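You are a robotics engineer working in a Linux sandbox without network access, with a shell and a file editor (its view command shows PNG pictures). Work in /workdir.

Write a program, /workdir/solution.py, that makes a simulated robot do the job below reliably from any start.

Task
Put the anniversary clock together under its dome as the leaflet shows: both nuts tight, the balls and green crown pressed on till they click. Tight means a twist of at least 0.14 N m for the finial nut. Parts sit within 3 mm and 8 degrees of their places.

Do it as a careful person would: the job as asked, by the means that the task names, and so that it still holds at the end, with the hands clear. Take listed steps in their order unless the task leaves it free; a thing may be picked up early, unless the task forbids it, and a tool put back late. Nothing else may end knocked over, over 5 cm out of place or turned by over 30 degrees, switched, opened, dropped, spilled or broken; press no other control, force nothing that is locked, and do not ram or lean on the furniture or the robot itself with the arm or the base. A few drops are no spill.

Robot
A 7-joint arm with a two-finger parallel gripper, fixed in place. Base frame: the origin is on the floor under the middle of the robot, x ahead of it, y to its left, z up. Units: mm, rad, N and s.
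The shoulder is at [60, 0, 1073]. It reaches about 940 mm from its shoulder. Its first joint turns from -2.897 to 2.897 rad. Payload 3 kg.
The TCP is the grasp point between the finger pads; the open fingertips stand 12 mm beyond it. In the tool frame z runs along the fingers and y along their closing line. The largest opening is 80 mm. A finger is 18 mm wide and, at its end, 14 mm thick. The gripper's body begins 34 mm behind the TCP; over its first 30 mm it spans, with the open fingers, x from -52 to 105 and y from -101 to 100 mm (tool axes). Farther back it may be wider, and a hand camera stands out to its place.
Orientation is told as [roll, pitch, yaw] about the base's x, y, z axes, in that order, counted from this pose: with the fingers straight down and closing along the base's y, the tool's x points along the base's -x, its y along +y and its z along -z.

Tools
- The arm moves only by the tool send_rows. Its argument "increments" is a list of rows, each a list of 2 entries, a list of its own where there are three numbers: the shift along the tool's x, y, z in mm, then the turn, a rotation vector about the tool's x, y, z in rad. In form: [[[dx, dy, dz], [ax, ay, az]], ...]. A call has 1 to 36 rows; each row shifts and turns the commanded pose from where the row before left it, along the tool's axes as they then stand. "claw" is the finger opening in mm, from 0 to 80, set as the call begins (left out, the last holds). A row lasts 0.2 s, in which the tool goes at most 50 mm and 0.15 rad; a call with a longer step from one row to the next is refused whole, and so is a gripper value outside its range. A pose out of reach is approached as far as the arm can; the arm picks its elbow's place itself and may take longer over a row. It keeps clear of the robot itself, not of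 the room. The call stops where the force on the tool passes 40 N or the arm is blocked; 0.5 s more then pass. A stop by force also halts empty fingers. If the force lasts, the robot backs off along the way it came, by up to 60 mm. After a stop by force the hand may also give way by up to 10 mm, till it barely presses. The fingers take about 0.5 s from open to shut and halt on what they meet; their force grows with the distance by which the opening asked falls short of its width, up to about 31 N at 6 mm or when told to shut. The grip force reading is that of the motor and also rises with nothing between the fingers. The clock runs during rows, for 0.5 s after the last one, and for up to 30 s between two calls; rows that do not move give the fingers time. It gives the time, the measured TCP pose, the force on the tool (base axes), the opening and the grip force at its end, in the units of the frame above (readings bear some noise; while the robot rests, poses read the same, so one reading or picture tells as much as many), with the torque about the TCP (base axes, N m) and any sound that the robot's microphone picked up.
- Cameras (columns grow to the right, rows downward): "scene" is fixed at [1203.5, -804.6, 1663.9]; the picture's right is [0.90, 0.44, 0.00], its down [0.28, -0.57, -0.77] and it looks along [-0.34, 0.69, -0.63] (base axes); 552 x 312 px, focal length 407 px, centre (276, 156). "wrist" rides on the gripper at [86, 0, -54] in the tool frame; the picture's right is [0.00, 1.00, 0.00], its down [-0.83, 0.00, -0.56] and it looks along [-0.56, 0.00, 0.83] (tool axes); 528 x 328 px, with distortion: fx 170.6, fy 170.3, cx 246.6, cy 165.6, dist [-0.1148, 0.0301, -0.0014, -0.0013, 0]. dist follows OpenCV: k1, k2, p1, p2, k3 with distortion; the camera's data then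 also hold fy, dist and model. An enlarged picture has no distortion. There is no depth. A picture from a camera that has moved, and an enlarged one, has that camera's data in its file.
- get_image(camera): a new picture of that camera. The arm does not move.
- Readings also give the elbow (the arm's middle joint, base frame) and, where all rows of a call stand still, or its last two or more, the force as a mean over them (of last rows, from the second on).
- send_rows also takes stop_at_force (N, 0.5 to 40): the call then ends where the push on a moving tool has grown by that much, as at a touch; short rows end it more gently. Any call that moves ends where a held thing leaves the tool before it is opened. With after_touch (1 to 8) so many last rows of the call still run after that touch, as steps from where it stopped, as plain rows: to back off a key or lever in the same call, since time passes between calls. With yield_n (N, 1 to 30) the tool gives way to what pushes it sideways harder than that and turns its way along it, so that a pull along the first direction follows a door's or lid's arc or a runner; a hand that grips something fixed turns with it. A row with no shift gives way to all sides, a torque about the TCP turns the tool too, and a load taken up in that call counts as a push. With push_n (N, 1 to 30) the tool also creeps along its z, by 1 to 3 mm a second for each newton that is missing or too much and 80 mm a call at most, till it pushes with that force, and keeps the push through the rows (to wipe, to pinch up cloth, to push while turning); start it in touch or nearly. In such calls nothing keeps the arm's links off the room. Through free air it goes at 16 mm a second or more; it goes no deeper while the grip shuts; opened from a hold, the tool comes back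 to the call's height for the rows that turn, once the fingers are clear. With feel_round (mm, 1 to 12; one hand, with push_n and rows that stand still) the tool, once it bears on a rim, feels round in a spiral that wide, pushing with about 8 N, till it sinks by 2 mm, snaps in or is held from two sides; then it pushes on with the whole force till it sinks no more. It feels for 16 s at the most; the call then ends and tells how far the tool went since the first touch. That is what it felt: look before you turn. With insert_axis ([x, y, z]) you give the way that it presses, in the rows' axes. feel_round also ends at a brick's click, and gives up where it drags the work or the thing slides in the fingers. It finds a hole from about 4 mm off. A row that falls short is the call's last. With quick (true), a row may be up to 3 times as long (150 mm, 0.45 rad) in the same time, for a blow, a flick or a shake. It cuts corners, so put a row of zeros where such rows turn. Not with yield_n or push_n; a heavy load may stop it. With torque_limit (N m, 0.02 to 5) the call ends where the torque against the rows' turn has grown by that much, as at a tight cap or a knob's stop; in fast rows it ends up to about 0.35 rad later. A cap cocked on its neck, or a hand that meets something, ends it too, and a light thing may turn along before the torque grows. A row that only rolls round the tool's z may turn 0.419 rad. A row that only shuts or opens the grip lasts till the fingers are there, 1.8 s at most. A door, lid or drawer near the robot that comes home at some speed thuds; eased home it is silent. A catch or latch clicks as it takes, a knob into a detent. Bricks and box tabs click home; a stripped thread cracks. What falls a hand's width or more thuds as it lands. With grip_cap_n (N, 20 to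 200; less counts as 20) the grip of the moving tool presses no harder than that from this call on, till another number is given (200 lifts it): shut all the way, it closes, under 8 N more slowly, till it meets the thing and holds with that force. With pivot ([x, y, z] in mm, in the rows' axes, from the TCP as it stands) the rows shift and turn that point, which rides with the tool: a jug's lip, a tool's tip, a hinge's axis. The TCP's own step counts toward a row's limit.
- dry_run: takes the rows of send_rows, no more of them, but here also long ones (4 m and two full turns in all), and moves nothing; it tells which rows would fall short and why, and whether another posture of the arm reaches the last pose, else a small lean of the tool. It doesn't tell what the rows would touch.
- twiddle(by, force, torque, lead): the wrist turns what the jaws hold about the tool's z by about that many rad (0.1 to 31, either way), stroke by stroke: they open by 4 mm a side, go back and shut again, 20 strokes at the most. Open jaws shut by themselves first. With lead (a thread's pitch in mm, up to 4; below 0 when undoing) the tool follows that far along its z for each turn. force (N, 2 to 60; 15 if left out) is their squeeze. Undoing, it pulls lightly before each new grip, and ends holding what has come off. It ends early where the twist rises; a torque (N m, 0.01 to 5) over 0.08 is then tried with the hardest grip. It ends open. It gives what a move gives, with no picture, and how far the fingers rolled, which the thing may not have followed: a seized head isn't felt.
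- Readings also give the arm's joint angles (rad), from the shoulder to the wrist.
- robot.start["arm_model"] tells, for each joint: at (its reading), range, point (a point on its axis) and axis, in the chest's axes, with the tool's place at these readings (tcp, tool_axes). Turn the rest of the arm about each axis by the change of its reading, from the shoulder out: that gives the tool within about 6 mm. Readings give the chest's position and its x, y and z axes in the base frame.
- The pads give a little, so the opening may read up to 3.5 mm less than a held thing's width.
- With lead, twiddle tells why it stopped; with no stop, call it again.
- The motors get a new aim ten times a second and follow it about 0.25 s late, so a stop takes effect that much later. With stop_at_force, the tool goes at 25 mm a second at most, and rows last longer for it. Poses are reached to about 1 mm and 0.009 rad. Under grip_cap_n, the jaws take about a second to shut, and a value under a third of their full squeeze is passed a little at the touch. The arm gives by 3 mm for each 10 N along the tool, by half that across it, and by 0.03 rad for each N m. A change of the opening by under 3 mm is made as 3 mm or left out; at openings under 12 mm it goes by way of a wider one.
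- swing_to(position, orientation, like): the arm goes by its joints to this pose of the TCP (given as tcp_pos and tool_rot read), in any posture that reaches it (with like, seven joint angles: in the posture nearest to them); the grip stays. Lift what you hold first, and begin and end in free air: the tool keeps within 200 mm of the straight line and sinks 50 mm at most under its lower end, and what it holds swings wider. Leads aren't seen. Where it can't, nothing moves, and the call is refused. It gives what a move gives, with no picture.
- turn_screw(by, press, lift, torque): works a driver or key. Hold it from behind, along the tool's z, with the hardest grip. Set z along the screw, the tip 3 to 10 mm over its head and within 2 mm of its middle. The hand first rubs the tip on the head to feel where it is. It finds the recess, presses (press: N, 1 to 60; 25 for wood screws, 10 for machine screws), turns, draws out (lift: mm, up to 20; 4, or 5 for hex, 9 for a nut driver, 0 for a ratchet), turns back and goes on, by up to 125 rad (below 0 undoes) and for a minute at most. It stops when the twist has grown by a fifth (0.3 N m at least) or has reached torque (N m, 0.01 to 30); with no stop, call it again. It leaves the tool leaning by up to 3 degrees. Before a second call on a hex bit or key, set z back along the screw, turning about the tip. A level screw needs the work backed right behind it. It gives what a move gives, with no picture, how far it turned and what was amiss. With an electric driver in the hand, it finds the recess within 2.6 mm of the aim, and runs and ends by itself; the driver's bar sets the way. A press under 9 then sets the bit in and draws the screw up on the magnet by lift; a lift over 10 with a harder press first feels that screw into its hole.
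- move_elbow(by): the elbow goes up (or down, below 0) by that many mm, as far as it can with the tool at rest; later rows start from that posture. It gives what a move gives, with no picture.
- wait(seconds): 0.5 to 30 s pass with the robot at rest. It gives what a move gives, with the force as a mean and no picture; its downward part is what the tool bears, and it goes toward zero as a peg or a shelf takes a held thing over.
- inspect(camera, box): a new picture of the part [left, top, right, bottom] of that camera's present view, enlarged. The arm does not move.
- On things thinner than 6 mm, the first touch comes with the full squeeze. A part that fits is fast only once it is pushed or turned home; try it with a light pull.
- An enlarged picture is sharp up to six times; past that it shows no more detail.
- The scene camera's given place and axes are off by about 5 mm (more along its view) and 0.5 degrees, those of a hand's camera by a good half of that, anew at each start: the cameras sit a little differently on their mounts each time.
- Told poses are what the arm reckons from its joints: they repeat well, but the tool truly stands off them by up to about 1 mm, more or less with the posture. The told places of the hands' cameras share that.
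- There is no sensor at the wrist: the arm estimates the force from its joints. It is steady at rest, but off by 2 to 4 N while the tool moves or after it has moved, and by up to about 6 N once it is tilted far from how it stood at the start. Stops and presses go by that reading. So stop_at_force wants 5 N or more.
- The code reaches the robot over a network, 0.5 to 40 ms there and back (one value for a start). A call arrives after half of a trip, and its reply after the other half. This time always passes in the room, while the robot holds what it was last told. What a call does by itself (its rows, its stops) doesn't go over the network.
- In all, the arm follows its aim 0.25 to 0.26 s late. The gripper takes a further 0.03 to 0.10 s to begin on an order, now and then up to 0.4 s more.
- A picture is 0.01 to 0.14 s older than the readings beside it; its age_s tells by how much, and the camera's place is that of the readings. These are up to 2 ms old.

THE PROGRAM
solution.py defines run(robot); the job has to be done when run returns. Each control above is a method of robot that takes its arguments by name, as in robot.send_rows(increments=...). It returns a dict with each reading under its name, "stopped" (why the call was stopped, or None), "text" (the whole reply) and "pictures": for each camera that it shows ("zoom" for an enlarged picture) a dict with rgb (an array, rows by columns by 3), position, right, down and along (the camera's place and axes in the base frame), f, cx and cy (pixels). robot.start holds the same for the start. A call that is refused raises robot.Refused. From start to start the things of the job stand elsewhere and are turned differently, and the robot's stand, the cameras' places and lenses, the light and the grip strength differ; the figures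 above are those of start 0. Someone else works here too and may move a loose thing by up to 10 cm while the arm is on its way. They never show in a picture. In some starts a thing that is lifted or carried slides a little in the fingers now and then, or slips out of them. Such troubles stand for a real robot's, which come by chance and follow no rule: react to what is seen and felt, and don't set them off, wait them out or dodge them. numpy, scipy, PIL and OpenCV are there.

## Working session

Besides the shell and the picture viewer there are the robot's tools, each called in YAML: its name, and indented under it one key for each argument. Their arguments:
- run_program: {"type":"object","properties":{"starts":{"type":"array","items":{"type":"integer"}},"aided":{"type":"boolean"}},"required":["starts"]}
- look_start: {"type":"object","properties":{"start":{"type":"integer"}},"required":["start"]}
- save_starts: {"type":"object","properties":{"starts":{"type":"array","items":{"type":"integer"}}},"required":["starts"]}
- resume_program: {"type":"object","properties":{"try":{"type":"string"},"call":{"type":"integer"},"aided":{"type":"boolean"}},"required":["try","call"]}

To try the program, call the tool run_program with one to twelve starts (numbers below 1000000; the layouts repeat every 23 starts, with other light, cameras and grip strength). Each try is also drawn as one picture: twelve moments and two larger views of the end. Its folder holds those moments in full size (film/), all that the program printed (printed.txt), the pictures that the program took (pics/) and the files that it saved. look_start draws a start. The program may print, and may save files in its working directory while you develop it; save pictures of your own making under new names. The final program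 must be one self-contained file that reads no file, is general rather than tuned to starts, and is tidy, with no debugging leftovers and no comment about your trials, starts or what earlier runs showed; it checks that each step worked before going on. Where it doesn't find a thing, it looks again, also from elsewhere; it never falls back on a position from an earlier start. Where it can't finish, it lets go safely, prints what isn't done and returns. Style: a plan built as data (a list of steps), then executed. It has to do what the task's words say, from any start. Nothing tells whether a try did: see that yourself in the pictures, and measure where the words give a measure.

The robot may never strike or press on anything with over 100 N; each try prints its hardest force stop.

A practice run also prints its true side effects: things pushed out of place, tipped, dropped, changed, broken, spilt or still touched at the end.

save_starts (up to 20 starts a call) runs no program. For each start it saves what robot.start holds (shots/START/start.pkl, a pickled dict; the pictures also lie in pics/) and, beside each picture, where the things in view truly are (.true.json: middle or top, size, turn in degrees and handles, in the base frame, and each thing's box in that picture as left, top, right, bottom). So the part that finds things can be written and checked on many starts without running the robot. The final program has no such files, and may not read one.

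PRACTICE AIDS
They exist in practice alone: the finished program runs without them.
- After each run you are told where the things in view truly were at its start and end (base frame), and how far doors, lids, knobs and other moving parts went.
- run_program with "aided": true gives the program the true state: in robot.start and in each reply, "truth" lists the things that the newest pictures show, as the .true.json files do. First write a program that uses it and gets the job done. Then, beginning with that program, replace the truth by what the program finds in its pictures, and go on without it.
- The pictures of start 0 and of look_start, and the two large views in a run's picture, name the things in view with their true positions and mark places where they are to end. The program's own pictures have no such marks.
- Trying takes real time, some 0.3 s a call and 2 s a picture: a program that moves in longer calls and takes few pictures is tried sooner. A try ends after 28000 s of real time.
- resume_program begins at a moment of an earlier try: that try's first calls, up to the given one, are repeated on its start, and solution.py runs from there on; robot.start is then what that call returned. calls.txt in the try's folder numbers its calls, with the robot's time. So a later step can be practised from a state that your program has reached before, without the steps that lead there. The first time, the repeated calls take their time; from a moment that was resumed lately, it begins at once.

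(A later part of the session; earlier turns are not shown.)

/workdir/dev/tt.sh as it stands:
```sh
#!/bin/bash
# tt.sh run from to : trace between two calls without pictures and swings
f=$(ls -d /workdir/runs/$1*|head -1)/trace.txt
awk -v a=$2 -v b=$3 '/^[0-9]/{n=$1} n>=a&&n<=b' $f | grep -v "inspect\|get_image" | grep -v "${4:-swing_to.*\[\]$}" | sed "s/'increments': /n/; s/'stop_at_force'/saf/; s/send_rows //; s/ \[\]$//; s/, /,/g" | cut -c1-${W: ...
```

run_program:
  starts: [2,15,7,0,1,4]
  aided: true

```text
start 2: the program ran to its end; ended at 1528 s after 966 calls; force stops 0; side effects: none; picture: runs/039_start2/film.png
truly, at the start (base frame, mm): clock base middle [642.0, 225.0, 801.0], turned -50.0 degrees; pendulum middle [540.0, 51.0, 769.0], turned 175.0 degrees; pillar foot middle [406.0, 385.0, 746.0], turned -61.0 degrees; clock pillar middle [467.0, 414.0, 771.0], turned -80.0 degrees; pillar foot middle [587.0, 421.0, 746.0], turned 67.0 degrees; clock pillar middle [346.0, 235.0, 782.0], turned -72.0 degrees; clock platform middle [424.0, 134.0, 747.0], turned 96.0 degrees; clock movement middle [752.0, 313.0, 781.0], turned -49.0 degrees; glass dome middle [859.0, 107.0, 860.0], turned -106.0 degrees; pendulum ball middle [569.0, 474.0, 749.0], turned -126.0 degrees; pendulum ball middle [449.0, 541.0, 749.0], turned 79.0 degrees; pendulum ball middle [187.0, 367.0, 750.0], turned 106.0 degrees; pendulum ball middle [378.0, 522.0, 749.0], turned -117.0 degrees; finial nut middle [758.0, -80.0, 749.0], turned -110.0 degrees; finial nut middle [764.0, 15.0, 749.0], turned 43.0 degrees; clock crown middle [545.0, 369.0, 748.0], turned 91.0 degrees
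truly, at the end (base frame, mm): clock base middle [642.0, 225.0, 801.0], turned -49.0 degrees; pendulum middle [643.0, 225.0, 804.0], turned -49.0 degrees; clock pillar middle [611.0, 261.0, 814.0], turned -98.0 degrees; clock pillar middle [674.0, 189.0, 814.0], turned -84.0 degrees; clock platform middle [643.0, 224.0, 852.0], turned 132.0 degrees; clock movement middle [642.0, 224.0, 891.0], turned -48.0 degrees; glass dome middle [644.0, 225.0, 882.0], turned -94.0 degrees; finial nut middle [611.0, 261.0, 865.0], turned 105.0 degrees; finial nut middle [674.0, 189.0, 865.0], turned -103.0 degrees; clock crown middle [643.0, 225.0, 940.0], turned -127.0 degrees; clock parts board middle [341.0, 291.0, 749.0], turned -40.0 degrees
[387] trouble (press ball 4 onto the pendulum): the ball did not go on
[594] trouble (lay the platform on the pillars): the fingers did not get hold of the platform
[606] trouble (lay the platform on the pillars): the platform is not where it was
[684] trouble (screw nut 1 tight): the nut is not where it was
calls 966 pics 362 real 1642s cpu 127s mem 449

start 15: the program ran to its end; ended at 1981 s after 1177 calls; force stops 1, the hardest at 40 N; side effects: none; picture: runs/039_start15/film.png
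truly, at the start (base frame, mm): clock base middle [540.0, 250.0, 801.0], turned -90.0 degrees; pendulum middle [353.0, 567.0, 769.0], turned -179.0 degrees; pillar foot middle [558.0, 674.0, 746.0], turned -18.0 degrees; clock pillar middle [552.0, 557.0, 771.0], turned -96.0 degrees; pillar foot middle [477.0, 736.0, 746.0], turned 92.0 degrees; clock pillar middle [549.0, 360.0, 771.0], turned -97.0 degrees; clock platform middle [659.0, 101.0, 747.0], turned -85.0 degrees; clock movement middle [474.0, -53.0, 781.0], turned -27.0 degrees; glass dome middle [534.0, -198.0, 860.0], turned -46.0 degrees; pendulum ball middle [424.0, 701.0, 749.0], turned -138.0 degrees; pendulum ball middle [552.0, 471.0, 749.0], turned -107.0 degrees; pendulum ball middle [565.0, 602.0, 749.0], turned 146.0 degrees; pendulum ball middle [495.0, 430.0, 760.0], turned 33.0 degrees; finial nut middle [392.0, 226.0, 749.0], turned -36.0 degrees; finial nut middle [354.0, 128.0, 749.0], turned 8.0 degrees; clock crown middle [611.0, 556.0, 748.0], turned 86.0 degrees
truly, at the end (base frame, mm): clock base middle [539.0, 249.0, 801.0], turned -90.0 degrees; pendulum middle [540.0, 249.0, 804.0], turned -89.0 degrees; pillar foot middle [539.0, 200.0, 777.0], turned -170.0 degrees; clock pillar middle [539.0, 200.0, 814.0], turned -125.0 degrees; clock pillar middle [540.0, 297.0, 814.0], turned -98.0 degrees; clock platform middle [540.0, 248.0, 852.0], turned -91.0 degrees; clock movement middle [540.0, 248.0, 891.0], turned 90.0 degrees; glass dome middle [539.0, 251.0, 882.0], turned -1.0 degrees; pendulum ball middle [540.0, 223.0, 789.0], turned -56.0 degrees; pendulum ball middle [566.0, 249.0, 789.0], turned 145.0 degrees; finial nut middle [540.0, 297.0, 865.0], turned 85.0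 degrees; finial nut middle [539.0, 201.0, 865.0], turned -40.0 degrees; clock crown middle [540.0, 248.0, 940.0], turned -14.0 degrees; platform rest middle [420.0, 60.0, 749.0], turned -90.0 degrees
[334] trouble (press ball 1 onto the pendulum): the ball did not go on
[622] trouble (press ball 3 onto the pendulum): the ball did not go on
calls 1177 pics 383 real 1963s cpu 166s mem 535

start 7: the program ran to its end; ended at 1465 s after 947 calls; force stops 0; side effects: none; picture: runs/039_start7/film.png
truly, at the start (base frame, mm): clock base middle [491.0, 624.0, 801.0], turned -138.0 degrees; pendulum middle [377.0, 516.0, 769.0], turned -127.0 degrees; pillar foot middle [315.0, 799.0, 746.0], turned 104.0 degrees; clock pillar middle [324.0, 628.0, 771.0], turned 18.0 degrees; pillar foot middle [367.0, 689.0, 746.0], turned 120.0 degrees; clock pillar middle [338.0, 354.0, 771.0], turned 65.0 degrees; clock platform middle [609.0, 190.0, 747.0], turned -120.0 degrees; clock movement middle [651.0, 537.0, 781.0], turned -83.0 degrees; glass dome middle [724.0, 426.0, 860.0], turned -130.0 degrees; pendulum ball middle [241.0, 736.0, 749.0], turned 143.0 degrees; pendulum ball middle [146.0, 553.0, 749.0], turned 147.0 degrees; pendulum ball middle [207.0, 763.0, 749.0], turned -119.0 degrees; pendulum ball middle [8.0, 756.0, 749.0], turned 41.0 degrees; finial nut middle [542.0, 484.0, 749.0], turned -36.0 degrees; finial nut middle [326.0, 439.0, 749.0], turned -151.0 degrees; clock crown middle [245.0, 534.0, 748.0], turned -80.0 degrees
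truly, at the end (base frame, mm): clock base middle [490.0, 623.0, 801.0], turned -138.0 degrees; pendulum middle [490.0, 623.0, 804.0], turned -48.0 degrees; pillar foot middle [526.0, 654.0, 777.0], turned 70.0 degrees; clock pillar middle [455.0, 590.0, 814.0], turned 0.0 degrees; clock pillar middle [526.0, 654.0, 814.0], turned -133.0 degrees; clock platform middle [490.0, 622.0, 852.0], turned -138.0 degrees; clock movement middle [785.0, 200.0, 781.0], turned -149.0 degrees; glass dome middle [724.0, 426.0, 860.0], turned -130.0 degrees; pendulum ball middle [473.0, 642.0, 789.0], turned -56.0 degrees; pendulum ball middle [510.0, 640.0, 789.0], turned 114.0 degrees; pendulum ball middle [471.0, 605.0, 789.0], turned 99.0 degrees; finial nut middle [455.0, 591.0, 865.0], turned 157.0 degrees; finial nut middle [526.0, 654.0, 871.0], turned -176.0 degrees; clock crown middle [245.0, 534.0, 748.0], turned -80.0 degrees; platform rest middle [467.0, 340.0, 749.0], turned -45.0 degrees
[61] trouble (make room round the base): the fingers did not get hold of the movement
[82] trouble (make room round the base): the fingers did not get hold of the movement
[477] trouble (press ball 3 onto the pendulum): the ball did not go on
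[862] trouble (screw nut 2 tight): the arm was stopped on its way (the held thing left the tool; the commanded pose is now the measured one)
[937] trouble (screw nut 2 tight): there is no way to turn the nut
[938] trouble (screw nut 2 tight): there is no way to turn the nut
[939] trouble (screw nut 2 tight): there is no way to turn the nut
[940] trouble (screw nut 2 tight): there is no way to turn the nut
[941] trouble (screw nut 2 tight): there is no way to turn the nut
[942] trouble (screw nut 2 tight): there is no way to turn the nut
[943] trouble (screw nut 2 tight): there is no way to turn the nut
[947] not done: screw nut 2 tight; stand the movement on the platform; press the crown onto the movement; set the dome over the clock; look the clock over; stand clear
calls 947 pics 296 real 1412s cpu 130s mem 457

start 0: the program ran to its end; ended at 1586 s after 918 calls; force stops 1, the hardest at 40 N; side effects: none; picture: runs/039_start0/film.png
truly, at the start (base frame, mm): clock base middle [721.0, 271.0, 801.0], turned 122.0 degrees; pendulum middle [677.0, 453.0, 769.0], turned 3.0 degrees; pillar foot middle [508.0, 337.0, 757.0], turned -94.0 degrees; clock pillar middle [716.0, 73.0, 771.0], turned 119.0 degrees; pillar foot middle [418.0, 231.0, 746.0], turned 28.0 degrees; clock pillar middle [560.0, 345.0, 771.0], turned 138.0 degrees; clock platform middle [909.0, -203.0, 747.0], turned 10.0 degrees; clock movement middle [638.0, 118.0, 781.0], turned 69.0 degrees; glass dome middle [897.0, 148.0, 860.0], turned -161.0 degrees; pendulum ball middle [391.0, 497.0, 749.0], turned -166.0 degrees; pendulum ball middle [403.0, 276.0, 749.0], turned -1.0 degrees; finial nut middle [554.0, 184.0, 749.0], turned 8.0 degrees; finial nut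 middle [788.0, 74.0, 749.0], turned 129.0 degrees; clock parts board middle [452.0, 325.0, 749.0], turned -45.0 degrees
truly, at the end (base frame, mm): clock base middle [726.0, 290.0, 801.0], turned 117.0 degrees; pendulum middle [726.0, 290.0, 804.0], turned 117.0 degrees; clock pillar middle [704.0, 333.0, 814.0], turned 130.0 degrees; clock pillar middle [747.0, 247.0, 814.0], turned 120.0 degrees; clock platform middle [726.0, 290.0, 852.0], turned -63.0 degrees; clock movement middle [726.0, 290.0, 891.0], turned 118.0 degrees; glass dome middle [727.0, 290.0, 882.0], turned -148.0 degrees; finial nut middle [748.0, 247.0, 865.0], turned -133.0 degrees; finial nut middle [704.0, 333.0, 867.0], turned -110.0 degrees; clock crown middle [726.0, 290.0, 940.0], turned -175.0 degrees; clock parts board middle [452.0, 325.0, 749.0], turned -45.0 degrees
[576] trouble (lay the platform on the pillars): the fingers did not get hold of the platform
[590] trouble (lay the platform on the pillars): the platform is not where it was
calls 918 pics 286 real 1719s cpu 134s mem 438

start 1: the program ran to its end; ended at 1031 s after 774 calls; force stops 0; side effects: none; picture: runs/039_start1/film.png
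truly, at the start (base frame, mm): clock base middle [300.0, 490.0, 801.0], turned 0.0 degrees; pendulum middle [298.0, 643.0, 769.0], turned 52.0 degrees; pillar foot middle [128.0, 571.0, 746.0], turned -110.0 degrees; clock pillar middle [273.0, 285.0, 771.0], turned 61.0 degrees; pillar foot middle [141.0, 525.0, 746.0], turned 33.0 degrees; clock pillar middle [138.0, 609.0, 771.0], turned 91.0 degrees; clock platform middle [499.0, 412.0, 751.0], turned 152.0 degrees; clock movement middle [213.0, 340.0, 781.0], turned -156.0 degrees; glass dome middle [555.0, 614.0, 860.0], turned 78.0 degrees; pendulum ball middle [-9.0, 636.0, 749.0], turned -115.0 degrees; pendulum ball middle [94.0, 396.0, 760.0], turned 114.0 degrees; pendulum ball middle [124.0, 300.0, 749.0], turned -108.0 degrees; pendulum ball middle [39.0, 509.0, 749.0], turned -28.0 degrees; finial nut middle [423.0, 630.0, 749.0], turned -176.0 degrees; finial nut middle [526.0, 496.0, 749.0], turned -15.0 degrees; clock crown middle [211.0, 684.0, 748.0], turned 128.0 degrees
truly, at the end (base frame, mm): clock base middle [301.0, 491.0, 801.0], turned -1.0 degrees; pendulum middle [301.0, 491.0, 804.0], turned -179.0 degrees; clock pillar middle [253.0, 491.0, 814.0], turned 88.0 degrees; pillar foot middle [350.0, 490.0, 777.0], turned 22.0 degrees; clock pillar middle [349.0, 489.0, 814.0], turned 60.0 degrees; clock platform middle [301.0, 490.0, 852.0], turned 179.0 degrees; clock movement middle [213.0, 340.0, 781.0], turned -156.0 degrees; glass dome middle [555.0, 614.0, 860.0], turned 78.0 degrees; pendulum ball middle [302.0, 465.0, 789.0], turned -64.0 degrees; pendulum ball middle [275.0, 491.0, 789.0], turned 47.0 degrees; finial nut middle [423.0, 630.0, 749.0], turned -176.0 degrees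; finial nut middle [526.0, 496.0, 749.0], turned -15.0 degrees; clock crown middle [211.0, 684.0, 748.0], turned 128.0 degrees; clock parts board middle [33.0, 391.0, 749.0], turned 2.0 degrees
[271] trouble (press ball 4 onto the pendulum): the ball is not where it was
[375] trouble (put foot 1 on its rod): the fingers did not get hold of the foot
[391] trouble (put foot 1 on its rod): the foot is not where it was
[605] trouble (screw nut 1 tight): the fingers did not get hold of the nut
[627] trouble (screw nut 1 tight): the fingers did not get hold of the nut
[651] trouble (screw nut 1 tight): the fingers did not get hold of the nut
[675] trouble (screw nut 1 tight): the fingers did not get hold of the nut
[699] trouble (screw nut 1 tight): the fingers did not get hold of the nut
[723] trouble (screw nut 1 tight): the fingers did not get hold of the nut
[747] trouble (screw nut 1 tight): the fingers did not get hold of the nut
[769] trouble (screw nut 1 tight): the fingers did not get hold of the nut
[774] not done: screw nut 1 tight; screw nut 2 tight; stand the movement on the platform; press the crown onto the movement; set the dome over the clock; look the clock over; stand clear
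calls 774 pics 309 real 946s cpu 157s mem 586

start 4: the program ran to its end; ended at 1521 s after 930 calls; force stops 0; side effects: none; picture: runs/039_start4/film.png
truly, at the start (base frame, mm): clock base middle [550.0, 413.0, 801.0], turned -48.0 degrees; pendulum middle [473.0, 721.0, 769.0], turned -125.0 degrees; pillar foot middle [434.0, 564.0, 746.0], turned -129.0 degrees; clock pillar middle [184.0, 596.0, 771.0], turned 174.0 degrees; pillar foot middle [447.0, 507.0, 746.0], turned -17.0 degrees; clock pillar middle [146.0, 553.0, 771.0], turned 115.0 degrees; clock platform middle [667.0, 173.0, 765.0], turned -119.0 degrees; clock movement middle [406.0, 352.0, 781.0], turned 48.0 degrees; glass dome middle [909.0, 278.0, 860.0], turned 72.0 degrees; pendulum ball middle [367.0, 378.0, 749.0], turned -41.0 degrees; pendulum ball middle [301.0, 421.0, 749.0], turned 26.0 degrees; pendulum ball middle [592.0, 603.0, 749.0], turned -70.0 degrees; pendulum ball middle [281.0, 472.0, 749.0], turned -83.0 degrees; finial nut middle [457.0, 317.0, 749.0], turned 41.0 degrees; finial nut middle [506.0, 284.0, 749.0], turned -104.0 degrees; clock crown middle [637.0, 556.0, 748.0], turned 38.0 degrees
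truly, at the end (base frame, mm): clock base middle [551.0, 414.0, 801.0], turned -47.0 degrees; pendulum middle [551.0, 414.0, 804.0], turned 42.0 degrees; clock pillar middle [518.0, 450.0, 814.0], turned 141.0 degrees; clock pillar middle [583.0, 379.0, 814.0], turned 67.0 degrees; clock platform middle [550.0, 414.0, 852.0], turned -47.0 degrees; clock movement middle [550.0, 414.0, 891.0], turned -46.0 degrees; glass dome middle [553.0, 414.0, 882.0], turned -170.0 degrees; finial nut middle [583.0, 379.0, 865.0], turned -31.0 degrees; finial nut middle [518.0, 449.0, 865.0], turned 176.0 degrees; clock crown middle [550.0, 414.0, 940.0], turned -156.0 degrees; platform rest middle [629.0, 174.0, 749.0], turned -16.0 degrees
[708] trouble (screw nut 2 tight): the arm was stopped on its way (the held thing left the tool; the commanded pose is now the measured one)
[801] trouble (stand the movement on the platform): the movement slipped out of the fingers
calls 929 pics 355 real 1602s cpu 141s mem 443
```

```bash
cd /workdir; W=230 dev/tt.sh 039_start1 585 630; echo; grep -n "force\b.*40\|stopped\|Stopped" runs/039_start0/trace.txt | cut -c1-250 | head -40
```

```text
585 {n6} -> 751.8 [301.5,489.3,925.8] [-0.012,-0.012,3.126] F[-0.8,-1.0,-0.7] w47.9
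   # height platform -1.5 ERR [-0.2,-0.0,-0.9] tilt 0/0 yaw 179/179.0
   # PRINT done: lay the platform on the pillars
   # end lay the platform on the pillars True 65s real 2s cpu
   # ===== screw nut 1 tight
   # STATE 586
   # update base 2 True [0.8,0.75] [301.75,490.6,739.55] ERR [0.7,-0.4,-0.9] tilt 0/0 yaw -1/-1.0
   # move nut 0.2s None
   # move nut 1.1s ('cost',2.31,'slide',0,'open',33,33,'take z',[0.71,0.03,-0.71],'put z',[-0.36,-0.61,-0.71],'in tool',[4.5,0.0,12.0])
   # update nut 2 True [0.7,0.73] [438.73,631.45,748.9] ERR [0.8,0.4,-0.1] tilt 90/90 yaw -176/-176.0
   # update leaflet 2 True [0.8,0.99] [287.71,738.98,739.65] 
   # update dome 1 True [0.82] [554.19,613.87,739.41] ERR [-0.8,-0.1,-0.4] tilt 0/0 yaw 0/78.0
   # move nut 1.3s ('cost',2.31,'slide',0,'open',33,33,'take z',[0.71,0.05,-0.71],'put z',[-0.36,-0.61,-0.71],'in tool',[4.5,0.0,12.0])
600 {n2,'claw': 33.0} -> 774.0 [390.7,631.6,840.2] [-0.002,0.299,3.14] F[-0.8,-2.2,0.2] w33.0
   # update nut 1 True [0.65] [438.82,631.29,748.89] ERR [0.9,0.2,-0.1] tilt 90/90 yaw -176/-176.0
603 {n3} -> 777.2 [404.8,630.8,780.2] [0.0,0.785,-3.072] F[-1.2,-2.7,-0.3] w33.0 ['the forearm leant on something,up to 22 N','stopped in row 3: the arm was blocked; the commanded pose is now the measured one']
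604 {n10,saf: 8.0} -> 778.4 [404.8,636.0,781.4] [-0.019,0.789,-3.079] F[-1.4,-3.7,-0.7] w33.0 ['the forearm leant on something,up to 45 N','hardest press of base,trunk or arm so far: 44 N','stopped in row 4: the arm was blocked (f
605 {n5} -> 779.9 [355.8,630.4,829.3] [-0.017,0.789,-3.077] F[-1.4,-0.2,-0.3] w33.0 ['the forearm leant on something,up to 7 N','hardest press of base,trunk or arm so far: 44 N']
   # PRINT trouble (screw nut 1 tight): the fingers did not get hold of the nut
   # STATE 605
606 swing_to {} -> 781.0 [355.4,630.2,894.0] [-0.017,0.787,-3.077] F[-0.8,-1.0,0.4] w33.0 ['hardest press of base,trunk or arm so far: 44 N']
607 swing_to {} -> 783.3 [325.5,454.0,985.7] [-0.004,-0.002,2.161] F[-0.1,0.9,-0.6] w33.0 ['hardest press of base,trunk or arm so far: 44 N']
609 swing_to {} -> 786.8 [320.7,529.7,985.4] [-0.002,-0.003,-2.026] F[-2.6,0.9,-1.2] w33.0 ['hardest press of base,trunk or arm so far: 44 N']
   # update base 2 True [0.78,0.81] [301.91,490.63,739.68] ERR [0.9,-0.4,-0.8] tilt 0/0 yaw -1/-1.0
   # move nut 0.2s None
   # move nut 1.2s ('cost',2.31,'slide',0,'open',33,33,'take z',[0.71,0.05,-0.71],'put z',[-0.36,-0.61,-0.71],'in tool',[4.5,0.0,12.0])
611 swing_to {} -> 790.1 [310.4,507.7,985.6] [-0.002,-0.002,-2.028] F[-0.1,0.3,0.4] w33.0 ['hardest press of base,trunk or arm so far: 44 N']
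612 swing_to {} -> 797.0 [324.7,549.4,917.7] [-0.002,-0.302,0.002] F[-2.3,-0.6,-0.6] w33.0 ['hardest press of base,trunk or arm so far: 44 N']
613 swing_to {} -> 798.4 [363.9,630.2,877.6] [-0.001,-0.3,0.0] F[-2.8,-2.8,0.8] w33.0 ['hardest press of base,trunk or arm so far: 44 N']
617 swing_to {} -> 800.1 [324.7,549.0,930.3] [0.002,-0.302,0.0] F[-1.0,-1.0,0.2] w33.0 ['hardest press of base,trunk or arm so far: 44 N']
618 swing_to {} -> 805.1 [346.1,544.2,930.1] [-0.002,0.298,-3.138] F[0.6,-0.1,-1.1] w33.0 ['hardest press of base,trunk or arm so far: 44 N']
619 swing_to {} -> 806.5 [391.1,630.1,839.7] [0.0,0.297,-3.138] F[-1.9,-1.3,-0.2] w33.0 ['hardest press of base,trunk or arm so far: 44 N']
   # update nut 2 True [0.7,0.74] [438.54,631.16,748.96] ERR [0.6,0.1,-0.0] tilt 90/90 yaw -176/-176.0
   # update leaflet 2 True [0.82,0.99] [287.73,738.54,739.75] 
   # update dome 1 True [0.83] [552.31,613.52,739.67] ERR [-2.7,-0.5,-0.2] tilt 0/0 yaw 0/78.0
   # move nut 1.2s ('cost',2.31,'slide',0,'open',33,33,'take z',[0.71,0.05,-0.71],'put z',[-0.36,-0.61,-0.71],'in tool',[4.5,0.0,12.0])
622 {n2,'claw': 33.0} -> 809.1 [390.9,630.0,840.1] [-0.002,0.298,-3.138] F[-2.0,-1.2,-0.7] w33.0 ['hardest press of base,trunk or arm so far: 44 N']
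623 swing_to {} -> 810.9 [377.7,626.9,803.7] [0.0,0.787,-3.068] F[0.6,-0.7,-1.6] w33.0 ['hardest press of base,trunk or arm so far: 44 N']
   # update nut 1 True [0.66] [438.59,631.36,748.98] ERR [0.6,0.3,-0.0] tilt 90/90 yaw -176/-176.0
625 {n3} -> 812.3 [402.2,629.7,779.5] [0.0,0.785,-3.07] F[0.3,-2.0,-1.0] w33.0 ['the forearm leant on something,up to 34 N','hardest press of base,trunk or arm so far: 44 N','stopped in row 3: the arm was blocked; the commanded po
626 {n10,saf: 8.0} -> 813.5 [404.0,634.8,780.9] [-0.016,0.789,-3.077] F[1.0,-1.6,0.5] w33.0 ['the forearm leant on something,up to 45 N','hardest press of base,trunk or arm so far: 44 N','stopped in row 4: the arm was blocked (for
627 {n5} -> 815.0 [354.8,629.4,828.8] [-0.014,0.789,-3.077] F[0.8,-1.5,-0.5] w33.0 ['the forearm leant on something,up to 9 N','hardest press of base,trunk or arm so far: 44 N']
   # PRINT trouble (screw nut 1 tight): the fingers did not get hold of the nut
   # STATE 627
628 swing_to {} -> 816.1 [355.2,629.1,894.1] [-0.014,0.787,-3.077] F[0.4,-1.0,-1.9] w33.0 ['hardest press of base,trunk or arm so far: 44 N']
629 swing_to {} -> 818.4 [326.3,453.8,986.1] [-0.002,-0.005,2.157] F[-1.7,0.2,-0.9] w33.0 ['hardest press of base,trunk or arm so far: 44 N']

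229:159 send_rows {'increments': 7, 'stop_at_force': 8.0} -> 222.2 [540.8, 530.6, 753.6] [-0.001, 0.178, 1.044] F[0.3, 0.4, 0.5] w33.4 []
244:170 send_rows {'increments': 12, 'stop_at_force': 6.0} -> 235.3 [743.3, 283.9, 800.8] [-0.004, 0.173, 0.553] F[-0.6, -0.3, 1.8] w17.5 ["stopped in row 12: the force on the tool changed by as much as was asked; the commanded pose now lies on the r
410:291 send_rows {'increments': 5, 'stop_at_force': 8.0} -> 440.2 [744.2, 283.9, 806.8] [0.002, 0.174, 0.551] F[0.0, 1.9, 1.2] w17.9 []
411:292 send_rows {'increments': 1, 'stop_at_force': 8.0} -> 440.9 [744.2, 284.0, 805.3] [0.002, 0.174, 0.551] F[-0.2, 0.9, 1.2] w17.9 []
471:337 send_rows {'increments': 7, 'stop_at_force': 8.0} -> 502.4 [404.6, 276.6, 753.6] [0.0, -0.175, -2.356] F[-2.6, -0.6, 3.9] w32.9 []
579:419 send_rows {'increments': 7, 'stop_at_force': 8.0} -> 635.3 [421.1, 234.7, 755.2] [-0.002, 0.52, 0.787] F[-2.1, 0.9, 1.8] w35.0 ["stopped in row 7: the force on the tool changed by as much as was asked; the commanded pose now lies on the row's
807:574 send_rows {'increments': 2, 'claw': 0.0} -> 836.1 [894.1, -207.4, 760.5] [-0.007, 0.532, 2.88] F[-1.1, -1.2, 1.1] w0.0 ['stopped in row 1: the force on the tool passed its limit at 40 N (the readings are from after the stop); the commanded po
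973:703 send_rows {'increments': 1, 'stop_at_force': 8.0} -> 1014.3 [695.4, 314.7, 870.2] [0.286, 1.552, 2.402] F[-1.3, -1.3, 3.5] w17.0 []
974:704 send_rows {'increments': 12, 'stop_at_force': 6.0} -> 1016.9 [694.7, 313.9, 866.3] [0.279, 1.551, 2.395] F[-1.8, -1.9, 3.3] w17.0 ["stopped in row 10: the force on the tool changed by as much as was asked; the commanded pose now lies on the r
976:705 send_rows {'increments': 5, 'push_n': 8, 'feel_round': 4, 'insert_axis': [-1.0, -0.01, 0.02]} -> 1025.8 [695.9, 320.6, 863.3] [0.08, 1.555, 2.187] F[-2.7, -2.2, 2.8] w17.0 ['the tool went since the first touch: [0.9, 6.2, 0.0]', 'stopped in r
985:711 send_rows {'increments': 12, 'stop_at_force': 6.0} -> 1032.5 [694.4, 320.3, 866.3] [0.51, 1.557, 2.588] F[-1.0, -2.3, 2.5] w17.0 ["stopped in row 9: the force on the tool changed by as much as was asked; the commanded pose now lies on the row
987:712 send_rows {'increments': 5, 'push_n': 8, 'feel_round': 4, 'insert_axis': [-1.0, -0.01, 0.01]} -> 1037.8 [692.1, 320.6, 863.2] [-0.071, 1.562, 2.007] F[-2.8, -2.0, 4.0] w17.0 ['the tool went since the first touch: [-2.1, -0.1, 0.0]', 'stopped 
1002:725 twiddle {'by': 31, 'force': 15, 'torque': 0.2, 'lead': 1.0} -> 1153.5 [699.6, 315.0, 862.1] [-0.004, 0.005, 1.459] F[-1.5, -1.6, 0.9] w0.0 ['fingers rolled: 3.142', 'strokes: 2', 'stopped: the grip shut on nothing']
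1003:726 twiddle {'by': 31, 'force': 15, 'torque': 0.2, 'lead': 1.0} -> 1155.5 [699.6, 315.0, 862.1] [-0.004, 0.005, 1.459] F[-1.7, -1.6, 0.7] w0.0 ['fingers rolled: 0.0', 'strokes: 0', 'stopped: the jaws are shut, and hold nothing']
1004:727 twiddle {'by': 31, 'force': 15, 'torque': 0.2, 'lead': 1.0} -> 1157.5 [699.6, 315.0, 862.1] [-0.004, 0.005, 1.459] F[-1.5, -1.6, 0.9] w0.0 ['fingers rolled: 0.0', 'strokes: 0', 'stopped: the jaws are shut, and hold nothing']
1005:728 twiddle {'by': 31, 'force': 15, 'torque': 0.2, 'lead': 1.0} -> 1159.5 [699.6, 315.0, 862.1] [-0.004, 0.005, 1.459] F[-1.8, -1.4, 0.7] w0.0 ['fingers rolled: 0.0', 'strokes: 0', 'stopped: the jaws are shut, and hold nothing']
1006:729 twiddle {'by': 31, 'force': 15, 'torque': 0.2, 'lead': 1.0} -> 1161.5 [699.6, 315.0, 862.1] [-0.004, 0.005, 1.459] F[-1.7, -1.4, 0.7] w0.0 ['fingers rolled: 0.0', 'strokes: 0', 'stopped: the jaws are shut, and hold nothing']
1007:730 twiddle {'by': 31, 'force': 15, 'torque': 0.2, 'lead': 1.0} -> 1163.6 [699.6, 315.0, 862.1] [-0.004, 0.005, 1.459] F[-1.8, -1.4, 0.6] w0.0 ['fingers rolled: 0.0', 'strokes: 0', 'stopped: the jaws are shut, and hold nothing']
1008:731 twiddle {'by': 31, 'force': 15, 'torque': 0.2, 'lead': 1.0} -> 1165.6 [699.6, 315.0, 862.1] [-0.004, 0.005, 1.459] F[-1.7, -1.5, 0.9] w0.0 ['fingers rolled: 0.0', 'strokes: 0', 'stopped: the jaws are shut, and hold nothing']
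1009:732 twiddle {'by': 31, 'force': 15, 'torque': 0.2, 'lead': 1.0} -> 1167.6 [699.6, 315.0, 862.1] [-0.004, 0.005, 1.459] F[-1.7, -1.4, 0.6] w0.0 ['fingers rolled: 0.0', 'strokes: 0', 'stopped: the jaws are shut, and hold nothing']
1010:733 twiddle {'by': 31, 'force': 15, 'torque': 0.2, 'lead': 1.0} -> 1169.6 [699.6, 315.0, 862.1] [-0.004, 0.005, 1.459] F[-1.7, -1.4, 0.7] w0.0 ['fingers rolled: 0.0', 'strokes: 0', 'stopped: the jaws are shut, and hold nothing']
1011:734 twiddle {'by': 31, 'force': 15, 'torque': 0.2, 'lead': 1.0} -> 1171.7 [699.6, 315.0, 862.1] [-0.004, 0.005, 1.459] F[-1.7, -1.5, 0.7] w0.0 ['fingers rolled: 0.0', 'strokes: 0', 'stopped: the jaws are shut, and hold nothing']
1012:735 twiddle {'by': 31, 'force': 15, 'torque': 0.2, 'lead': 1.0} -> 1173.7 [699.6, 315.0, 862.1] [-0.004, 0.005, 1.459] F[-1.9, -1.4, 0.8] w0.0 ['fingers rolled: 0.0', 'strokes: 0', 'stopped: the jaws are shut, and hold nothing']
1013:736 twiddle {'by': 31, 'force': 15, 'torque': 0.2, 'lead': 1.0} -> 1175.7 [699.6, 315.0, 862.1] [-0.004, 0.005, 1.459] F[-1.8, -1.5, 0.8] w0.0 ['fingers rolled: 0.0', 'strokes: 0', 'stopped: the jaws are shut, and hold nothing']
1014:737 twiddle {'by': 31, 'force': 15, 'torque': 0.2, 'lead': 1.0} -> 1177.7 [699.6, 315.0, 862.1] [-0.004, 0.005, 1.459] F[-1.9, -1.4, 0.6] w0.0 ['fingers rolled: 0.0', 'strokes: 0', 'stopped: the jaws are shut, and hold nothing']
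1015:738 twiddle {'by': 31, 'force': 15, 'torque': 0.2, 'lead': 1.0} -> 1179.8 [699.6, 315.0, 862.1] [-0.004, 0.005, 1.459] F[-1.9, -1.3, 0.7] w0.0 ['fingers rolled: 0.0', 'strokes: 0', 'stopped: the jaws are shut, and hold nothing']
1016:739 twiddle {'by': 31, 'force': 15, 'torque': 0.2, 'lead': 1.0} -> 1181.8 [699.6, 315.0, 862.1] [-0.004, 0.005, 1.459] F[-1.8, -1.3, 0.7] w0.0 ['fingers rolled: 0.0', 'strokes: 0', 'stopped: the jaws are shut, and hold nothing']
1017:740 twiddle {'by': 1.5, 'force': 24.0, 'torque': 0.2, 'lead': 1.0} -> 1183.8 [699.6, 315.0, 862.1] [-0.004, 0.005, 1.459] F[-2.0, -1.1, 0.7] w0.0 ['fingers rolled: 0.0', 'strokes: 0', 'stopped: the jaws are shut, and hold nothing']
1094:797 twiddle {'by': 31, 'force': 15, 'torque': 0.2, 'lead': 1.0} -> 1412.8 [747.5, 246.6, 863.2] [0.005, 0.007, 0.379] F[0.0, -1.2, 1.3] w28.3 ['fingers rolled: 17.802', 'strokes: 8', 'stopped: the twist at the wrist rose to the torque asked for'
1186:860 send_rows {'increments': 12, 'stop_at_force': 6.0} -> 1499.4 [719.9, 290.4, 941.0] [0.042, 1.538, 3.133] F[-3.4, -1.2, 4.6] w16.1 ["stopped in row 10: the force on the tool changed by as much as was asked; the commanded pose now lies on the 
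1188:861 send_rows {'increments': 5, 'push_n': 8, 'feel_round': 4, 'insert_axis': [-1.0, -0.0, 0.03]} -> 1502.8 [719.2, 289.8, 934.3] [0.157, 1.555, -3.037] F[-2.2, -1.5, 4.2] w16.1 ['the tool went since the first touch: [-0.9, -0.9, -6.7]', 'heard: 
1231:890 send_rows {'increments': 12, 'stop_at_force': 6.0} -> 1540.5 [725.0, 289.6, 1184.5] [-0.005, -0.51, 0.478] F[-2.4, -1.8, -1.8] w23.7 []
1233:892 send_rows {'increments': 14, 'stop_at_force': 8.0} -> 1551.2 [724.6, 288.1, 994.7] [-0.003, -0.51, 0.478] F[0.1, -0.2, -1.3] w23.7 ["stopped in row 12: the force on the tool changed by as much as was asked; the commanded pose now lies on the
```

```bash
cd /workdir && grep "update base\|=====\|twiddle" runs/039_start0/trace.txt | cut -c1-260 | tail -48
```

```text
   # ===== lay the platform on the pillars
   # update base 2 True [0.81, 0.78] [720.88, 270.51, 739.35] ERR [-0.1, -0.5, -1.1] tilt 0/0 yaw 121/122.0
   # update base 2 True [0.78, 0.8] [721.01, 270.47, 738.99] ERR [0.0, -0.5, -1.5] tilt 0/0 yaw 121/122.0
   # update base 2 True [0.81, 0.79] [720.93, 270.63, 739.04] ERR [-0.1, -0.4, -1.5] tilt 0/0 yaw 121/122.0
   # update base 1 True [0.86] [721.02, 270.26, 739.32] ERR [0.0, -0.7, -1.2] tilt 0/0 yaw 121/122.0
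   # update base 2 True [0.8, 0.81] [720.92, 270.59, 739.05] ERR [-0.1, -0.4, -1.4] tilt 0/0 yaw 121/122.0
   # ===== screw nut 1 tight
   # update base 2 True [0.78, 0.79] [720.93, 270.64, 739.18] ERR [-0.1, -0.4, -1.3] tilt 0/0 yaw 121/122.0
   # update base 1 True [0.71] [722.04, 269.54, 739.69] ERR [1.0, -1.5, -0.8] tilt 0/0 yaw 121/122.0
   # update base 1 True [0.47] [720.07, 274.17, 738.55] ERR [1.1, -2.8, -2.0] tilt 0/0 yaw 119/119.0
724 twiddle {'by': 25, 'force': 15, 'torque': 0.2, 'lead': 1.0} -> 1111.3 [696.1, 318.8, 862.8] [-0.005, -0.005, -1.677] F[-0.8, -1.6, 0.4] w28.3 ['fingers rolled: 18.675', 'strokes: 7']
725 twiddle {'by': 31, 'force': 15, 'torque': 0.2, 'lead': 1.0} -> 1153.5 [699.6, 315.0, 862.1] [-0.004, 0.005, 1.459] F[-1.5, -1.6, 0.9] w0.0 ['fingers rolled: 3.142', 'strokes: 2', 'stopped: the grip shut on nothing']
726 twiddle {'by': 31, 'force': 15, 'torque': 0.2, 'lead': 1.0} -> 1155.5 [699.6, 315.0, 862.1] [-0.004, 0.005, 1.459] F[-1.7, -1.6, 0.7] w0.0 ['fingers rolled: 0.0', 'strokes: 0', 'stopped: the jaws are shut, and hold nothing']
727 twiddle {'by': 31, 'force': 15, 'torque': 0.2, 'lead': 1.0} -> 1157.5 [699.6, 315.0, 862.1] [-0.004, 0.005, 1.459] F[-1.5, -1.6, 0.9] w0.0 ['fingers rolled: 0.0', 'strokes: 0', 'stopped: the jaws are shut, and hold nothing']
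728 twiddle {'by': 31, 'force': 15, 'torque': 0.2, 'lead': 1.0} -> 1159.5 [699.6, 315.0, 862.1] [-0.004, 0.005, 1.459] F[-1.8, -1.4, 0.7] w0.0 ['fingers rolled: 0.0', 'strokes: 0', 'stopped: the jaws are shut, and hold nothing']
729 twiddle {'by': 31, 'force': 15, 'torque': 0.2, 'lead': 1.0} -> 1161.5 [699.6, 315.0, 862.1] [-0.004, 0.005, 1.459] F[-1.7, -1.4, 0.7] w0.0 ['fingers rolled: 0.0', 'strokes: 0', 'stopped: the jaws are shut, and hold nothing']
730 twiddle {'by': 31, 'force': 15, 'torque': 0.2, 'lead': 1.0} -> 1163.6 [699.6, 315.0, 862.1] [-0.004, 0.005, 1.459] F[-1.8, -1.4, 0.6] w0.0 ['fingers rolled: 0.0', 'strokes: 0', 'stopped: the jaws are shut, and hold nothing']
731 twiddle {'by': 31, 'force': 15, 'torque': 0.2, 'lead': 1.0} -> 1165.6 [699.6, 315.0, 862.1] [-0.004, 0.005, 1.459] F[-1.7, -1.5, 0.9] w0.0 ['fingers rolled: 0.0', 'strokes: 0', 'stopped: the jaws are shut, and hold nothing']
732 twiddle {'by': 31, 'force': 15, 'torque': 0.2, 'lead': 1.0} -> 1167.6 [699.6, 315.0, 862.1] [-0.004, 0.005, 1.459] F[-1.7, -1.4, 0.6] w0.0 ['fingers rolled: 0.0', 'strokes: 0', 'stopped: the jaws are shut, and hold nothing']
733 twiddle {'by': 31, 'force': 15, 'torque': 0.2, 'lead': 1.0} -> 1169.6 [699.6, 315.0, 862.1] [-0.004, 0.005, 1.459] F[-1.7, -1.4, 0.7] w0.0 ['fingers rolled: 0.0', 'strokes: 0', 'stopped: the jaws are shut, and hold nothing']
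734 twiddle {'by': 31, 'force': 15, 'torque': 0.2, 'lead': 1.0} -> 1171.7 [699.6, 315.0, 862.1] [-0.004, 0.005, 1.459] F[-1.7, -1.5, 0.7] w0.0 ['fingers rolled: 0.0', 'strokes: 0', 'stopped: the jaws are shut, and hold nothing']
735 twiddle {'by': 31, 'force': 15, 'torque': 0.2, 'lead': 1.0} -> 1173.7 [699.6, 315.0, 862.1] [-0.004, 0.005, 1.459] F[-1.9, -1.4, 0.8] w0.0 ['fingers rolled: 0.0', 'strokes: 0', 'stopped: the jaws are shut, and hold nothing']
736 twiddle {'by': 31, 'force': 15, 'torque': 0.2, 'lead': 1.0} -> 1175.7 [699.6, 315.0, 862.1] [-0.004, 0.005, 1.459] F[-1.8, -1.5, 0.8] w0.0 ['fingers rolled: 0.0', 'strokes: 0', 'stopped: the jaws are shut, and hold nothing']
737 twiddle {'by': 31, 'force': 15, 'torque': 0.2, 'lead': 1.0} -> 1177.7 [699.6, 315.0, 862.1] [-0.004, 0.005, 1.459] F[-1.9, -1.4, 0.6] w0.0 ['fingers rolled: 0.0', 'strokes: 0', 'stopped: the jaws are shut, and hold nothing']
738 twiddle {'by': 31, 'force': 15, 'torque': 0.2, 'lead': 1.0} -> 1179.8 [699.6, 315.0, 862.1] [-0.004, 0.005, 1.459] F[-1.9, -1.3, 0.7] w0.0 ['fingers rolled: 0.0', 'strokes: 0', 'stopped: the jaws are shut, and hold nothing']
739 twiddle {'by': 31, 'force': 15, 'torque': 0.2, 'lead': 1.0} -> 1181.8 [699.6, 315.0, 862.1] [-0.004, 0.005, 1.459] F[-1.8, -1.3, 0.7] w0.0 ['fingers rolled: 0.0', 'strokes: 0', 'stopped: the jaws are shut, and hold nothing']
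740 twiddle {'by': 1.5, 'force': 24.0, 'torque': 0.2, 'lead': 1.0} -> 1183.8 [699.6, 315.0, 862.1] [-0.004, 0.005, 1.459] F[-2.0, -1.1, 0.7] w0.0 ['fingers rolled: 0.0', 'strokes: 0', 'stopped: the jaws are shut, and hold nothing']
   # update base 2 True [0.44, 0.41] [726.24, 284.58, 738.72] ERR [0.2, -6.4, -1.8] tilt 0/0 yaw 121/118.0
   # update base 2 True [0.76, 0.73] [725.7, 290.68, 739.19] ERR [-0.3, -0.3, -1.3] tilt 0/0 yaw 118/118.0
   # ===== screw nut 2 tight
   # update base 2 True [0.77, 0.73] [725.59, 290.54, 739.38] ERR [-0.4, -0.5, -1.1] tilt 0/0 yaw 117/118.0
   # update base 1 True [0.72] [725.93, 290.94, 739.67] ERR [-0.1, -0.1, -0.8] tilt 0/0 yaw 117/118.0
796 twiddle {'by': 25, 'force': 15, 'torque': 0.2, 'lead': 1.0} -> 1338.0 [747.6, 247.0, 865.5] [-0.009, 0.007, -1.546] F[0.2, -0.8, -1.4] w28.3 ['fingers rolled: 20.071', 'strokes: 7']
797 twiddle {'by': 31, 'force': 15, 'torque': 0.2, 'lead': 1.0} -> 1412.8 [747.5, 246.6, 863.2] [0.005, 0.007, 0.379] F[0.0, -1.2, 1.3] w28.3 ['fingers rolled: 17.802', 'strokes: 8', 'stopped: the twist at the wrist rose to the torque asked for']
   # update base 2 True [0.77, 0.78] [725.38, 289.87, 739.49] ERR [-0.6, -0.1, -1.0] tilt 0/0 yaw 117/117.0
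   # ===== stand the movement on the platform
   # update base 2 True [0.78, 0.77] [725.56, 289.94, 739.24] ERR [-0.4, -0.1, -1.3] tilt 0/0 yaw 117/117.0
   # update base 1 True [0.76] [725.57, 289.66, 739.32] ERR [-0.4, -0.3, -1.2] tilt 0/0 yaw 117/117.0
   # ===== press the crown onto the movement
   # update base 2 True [0.71, 0.72] [725.25, 289.95, 739.35] ERR [-0.8, -0.0, -1.2] tilt 0/0 yaw 117/117.0
   # update base 1 True [0.55] [726.48, 290.15, 739.96] ERR [0.5, 0.1, -0.5] tilt 0/0 yaw 117/117.0
   # ===== set the dome over the clock
   # update base 2 True [0.73, 0.71] [725.72, 289.8, 739.81] ERR [-0.3, -0.2, -0.7] tilt 0/0 yaw 117/117.0
   # update base 1 True [0.78] [726.08, 290.93, 739.96] ERR [0.1, 0.9, -0.5] tilt 0/0 yaw 118/117.0
   # update base 2 True [0.64, 0.63] [725.51, 290.06, 739.48] ERR [-0.5, 0.1, -1.0] tilt 0/0 yaw 117/117.0
   # ===== look the clock over
   # update base 2 True [0.64, 0.63] [725.52, 289.86, 739.16] ERR [-0.5, -0.1, -1.3] tilt 0/0 yaw 117/117.0
   # ===== stand clear
```

```bash
cd /workdir && W=330 dev/tt.sh 039_start0 684 726; echo; W=260 dev/tt.sh 039_start0 565 600;  echo; W=260 dev/tt.sh 039_start0 855 866
```

```text
   # update nut 2 True [0.78,0.7] [275.46,504.27,748.65] ERR [0.5,-0.3,-0.3] tilt 90/90 yaw -178/92.0
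   # move nut 0.4s ('cost',1.28,'slide',0,'open',33,33,'take z',[-0.0,0.0,-1.0],'put z',[0.52,-0.86,-0.0],'in tool',[-6.4,0.0,3.5])
689 {n2,'claw': 33.0} -> 999.2 [264.2,500.1,845.7] [-0.002,-0.003,0.143] F[-0.4,-0.8,-1.4] w32.9
   # update nut 1 True [0.72] [274.41,504.21,748.43] ERR [-0.6,-0.3,-0.6] tilt 90/90 yaw -178/92.0
692 {n3} -> 1001.3 [268.3,504.2,776.8] [-0.002,-0.004,0.04] F[-3.1,-0.2,1.7] w32.9
693 {n7,saf: 8.0} -> 1003.2 [267.9,503.9,752.0] [-0.002,-0.004,0.04] F[0.1,-0.4,2.2] w32.9
694 {n2,'claw': 0.0} -> 1004.3 [267.8,503.8,752.0] [-0.002,-0.002,0.04] F[0.0,-0.5,1.9] w17.0
695 {n5} -> 1005.9 [267.6,503.8,802.2] [-0.002,-0.002,0.04] F[-1.1,-1.5,-2.4] w17.0
   # held nut [0.77] in tool [-7.02,0.12,4.46] [1.0,0.0,-0.01] ERR [-0.7,-0.5,-0.9] tilt 90/90 yaw 174/92.0
   # move nut 0.1s ('cost',1.27,'slide',0,'open',19,33,'take z',[0.0,-0.0,-1.0],'put z',[0.52,-0.85,-0.01],'in tool',[-7.0,0.1,4.5])
   # held nut [0.75] in tool [-6.14,0.13,4.07] [1.0,0.0,-0.02] ERR [-0.0,-0.2,1.2] tilt 0/0 yaw -59/144.0
   # update base 1 True [0.71] [722.04,269.54,739.69] ERR [1.0,-1.5,-0.8] tilt 0/0 yaw 121/122.0
702 {n4,saf: 8.0} -> 1013.6 [695.1,313.4,871.5] [0.246,1.552,2.363] F[-0.4,-0.3,3.5] w17.0
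703 {n1,saf: 8.0} -> 1014.3 [695.4,314.7,870.2] [0.286,1.552,2.402] F[-1.3,-1.3,3.5] w17.0
704 {n12,saf: 6.0} -> 1016.9 [694.7,313.9,866.3] [0.279,1.551,2.395] F[-1.8,-1.9,3.3] w17.0 ["stopped in row 10: the force on the tool changed by as much as was asked; the commanded pose now lies on the row's line,as far along as the tool got"]
   # lower -> 4.4 ERR [-0.3,-1.6,1.1] tilt 0/1 yaw -59/144.0
705 {n5,'push_n': 8,'feel_round': 4,'insert_axis': [-1.0,-0.01,0.02]} -> 1025.8 [695.9,320.6,863.3] [0.08,1.555,2.187] F[-2.7,-2.2,2.8] w17.0 ['the tool went since the first touch: [0.9,6.2,0.0]','stopped in row 5: it sank and bears again,or is held from two sides; the commanded pose is now the measured one']
   # insert -> False nut [0.75,6.58,1.4]
706 {n5} -> 1027.3 [695.4,313.7,901.3] [0.326,1.552,2.443] F[-2.3,-1.1,2.5] w17.0
   # held nut [0.74] in tool [-6.19,0.13,3.97] [1.0,0.0,-0.01] ERR [0.5,-0.7,0.7] tilt 0/1 yaw -59/144.0
   # update base 1 True [0.47] [720.07,274.17,738.55] ERR [1.1,-2.8,-2.0] tilt 0/0 yaw 119/119.0
709 {n5,saf: 8.0} -> 1029.5 [695.3,319.6,869.6] [0.475,1.558,2.553] F[-1.6,-2.1,3.1] w17.0
710 {n1,saf: 8.0} -> 1030.2 [695.3,319.5,869.3] [0.499,1.558,2.578] F[-1.8,-2.2,3.1] w17.0
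711 {n12,saf: 6.0} -> 1032.5 [694.4,320.3,866.3] [0.51,1.557,2.588] F[-1.0,-2.3,2.5] w17.0 ["stopped in row 9: the force on the tool changed by as much as was asked; the commanded pose now lies on the row's line,as far along as the tool got"]
   # lower -> 5.52 ERR [0.2,-1.2,1.1] tilt 0/1 yaw -61/142.0
712 {n5,'push_n': 8,'feel_round': 4,'insert_axis': [-1.0,-0.01,0.01]} -> 1037.8 [692.1,320.6,863.2] [-0.071,1.562,2.007] F[-2.8,-2.0,4.0] w17.0 ['the tool went since the first touch: [-2.1,-0.1,0.0]','stopped in row 5: it sank and bears again,or is held from two sides; the commanded pose is now the measured one']
   # insert -> True nut [-2.98,0.93,2.42]
713 {n2,'claw': 33.0} -> 1038.9 [692.4,320.3,863.3] [-0.079,1.562,2.0] F[-0.3,-2.3,3.6] w32.9
714 {n6} -> 1040.7 [658.1,381.1,863.6] [-0.065,1.562,2.014] F[-1.7,-1.3,3.8] w32.9
   # height nut -1.5 ERR [2.9,-2.8,-1.5] tilt 0/0 yaw -61/142.0
716 {n2,'claw': 33.0} -> 1041.8 [658.0,381.1,863.5] [-0.073,1.562,2.007] F[-1.6,-1.3,4.4] w32.9
721 {n3} -> 1049.4 [697.2,316.5,892.3] [0.002,0.002,1.29] F[-1.1,-0.7,0.6] w32.9
722 {n7,saf: 8.0} -> 1051.3 [696.6,315.5,865.5] [0.002,0.003,1.29] F[-0.8,-1.1,1.3] w32.9
723 {n2,'claw': 0.0} -> 1052.4 [695.6,317.0,865.7] [0.003,0.002,1.292] F[-2.7,0.9,1.6] w17.2
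724 twiddle {'by': 25,'force': 15,'torque': 0.2,'lead': 1.0} -> 1111.3 [696.1,318.8,862.8] [-0.005,-0.005,-1.677] F[-0.8,-1.6,0.4] w28.3 ['fingers rolled: 18.675','strokes: 7']
725 twiddle {'by': 31,'force': 15,'torque': 0.2,'lead': 1.0} -> 1153.5 [699.6,315.0,862.1] [-0.004,0.005,1.459] F[-1.5,-1.6,0.9] w0.0 ['fingers rolled: 3.142','strokes: 2','stopped: the grip shut on nothing']
726 twiddle {'by': 31,'force': 15,'torque': 0.2,'lead': 1.0} -> 1155.5 [699.6,315.0,862.1] [-0.004,0.005,1.459] F[-1.7,-1.6,0.7] w0.0 ['fingers rolled: 0.0','strokes: 0','stopped: the jaws are shut,and hold nothing']

   # update platform 2 True [0.86,0.92] [908.66,-203.95,739.53] ERR [-0.3,-0.9,-0.5] tilt 0/0 yaw 9/10.0
   # move platform 0.0s None
   # move platform 0.4s ('cost',2.0,'slide',0.0,'open',52,52,'take z',[0.48,-0.13,-0.87],'put z',[0.29,-0.41,-0.87],'in tool',[4.7,-6.9,20.4])
569 {n2,'claw': 52.0} -> 830.4 [884.5,-198.7,888.0] [-0.002,0.299,2.902] F[-0.2,-0.5,-0.3] w52.0
   # update platform 1 True [0.88] [908.93,-203.92,739.62] ERR [-0.1,-0.9,-0.4] tilt 0/0 yaw 10/10.0
572 {n3} -> 833.3 [881.3,-203.3,776.3] [-0.001,0.524,2.88] F[-1.5,-0.9,2.5] w52.0
573 {n7,saf: 8.0} -> 835.2 [892.8,-207.2,755.7] [-0.001,0.524,2.88] F[0.0,0.4,0.6] w52.0
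574 {n2,'claw': 0.0} -> 836.1 [894.1,-207.4,760.5] [-0.007,0.532,2.88] F[-1.1,-1.2,1.1] w0.0 ['stopped in row 1: the force on the tool passed its limit at 40 N (the readings are from after the stop); the commanded pose is now the measured one']
575 {n2,'claw': 52.0} -> 837.4 [894.0,-207.4,760.2] [-0.007,0.532,2.88] F[-1.6,-0.7,0.7] w52.0
576 {n5} -> 838.9 [860.0,-198.5,821.1] [-0.007,0.534,2.88] F[0.0,-0.8,0.7] w52.0
   # PRINT trouble (lay the platform on the pillars): the fingers did not get hold of the platform
   # STATE 576
   # update base 2 True [0.78,0.8] [721.01,270.47,738.99] ERR [0.0,-0.5,-1.5] tilt 0/0 yaw 121/122.0
   # update platform 2 False [0.07,0.09] [908.93,-203.92,739.62] ERR [-16.1,-8.9,-0.4] tilt 0/0 yaw 10/-30.0
   # PRINT trouble (lay the platform on the pillars): the platform is not where it was
   # STATE 590
591 {n2,'claw': 80.0} -> 863.5 [887.1,-198.5,888.2] [0.001,0.3,2.904] F[-1.2,-1.0,-0.7] w79.8

   # held crown [0.8] in tool [-7.44,0.23,6.82] [1.0,-0.0,-0.03] ERR [-0.6,-0.7,2.3] tilt 1/0 yaw -3/-175.0
   # update base 1 True [0.55] [726.48,290.15,739.96] ERR [0.5,0.1,-0.5] tilt 0/0 yaw 117/117.0
858 {n4,saf: 8.0} -> 1496.1 [719.8,291.1,942.7] [0.049,1.539,3.14] F[-1.8,-1.9,3.4] w16.1
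859 {n1,saf: 8.0} -> 1496.8 [720.0,290.7,944.9] [0.04,1.538,3.131] F[-2.8,-1.9,2.9] w16.1
860 {n12,saf: 6.0} -> 1499.4 [719.9,290.4,941.0] [0.042,1.538,3.133] F[-3.4,-1.2,4.6] w16.1 ["stopped in row 10: the force on the tool changed by as much as was asked; the commanded pose now lies on the row's line,as far along as the tool got"]
   # lower -> 9.8 ERR [-0.5,-1.1,1.9] tilt 0/2 yaw -3/-175.0
861 {n5,'push_n': 8,'feel_round': 4,'insert_axis': [-1.0,-0.0,0.03]} -> 1502.8 [719.2,289.8,934.3] [0.157,1.555,-3.037] F[-2.2,-1.5,4.2] w16.1 ['the tool went since the first touch: [-0.9,-0.9,-6.7]','heard: snap','stopped in row 5: it sank and bears again,or 
   # insert -> True crown [-0.7,-0.92,3.1]
862 {n2,'claw': 31.0} -> 1503.9 [719.3,289.8,934.2] [0.148,1.555,-3.044] F[-2.1,-0.8,3.4] w31.1
863 {n6} -> 1505.7 [649.6,293.9,935.3] [0.143,1.555,-3.049] F[0.4,-2.4,2.9] w31.1
   # height crown 0.0 ERR [0.5,0.1,-0.8] tilt 0/0 yaw -3/-175.0
   # PRINT done: press the crown onto the movement
   # end press the crown onto the movement True 47s real 3s cpu
   # ===== set the dome over the clock
   # STATE 864
```

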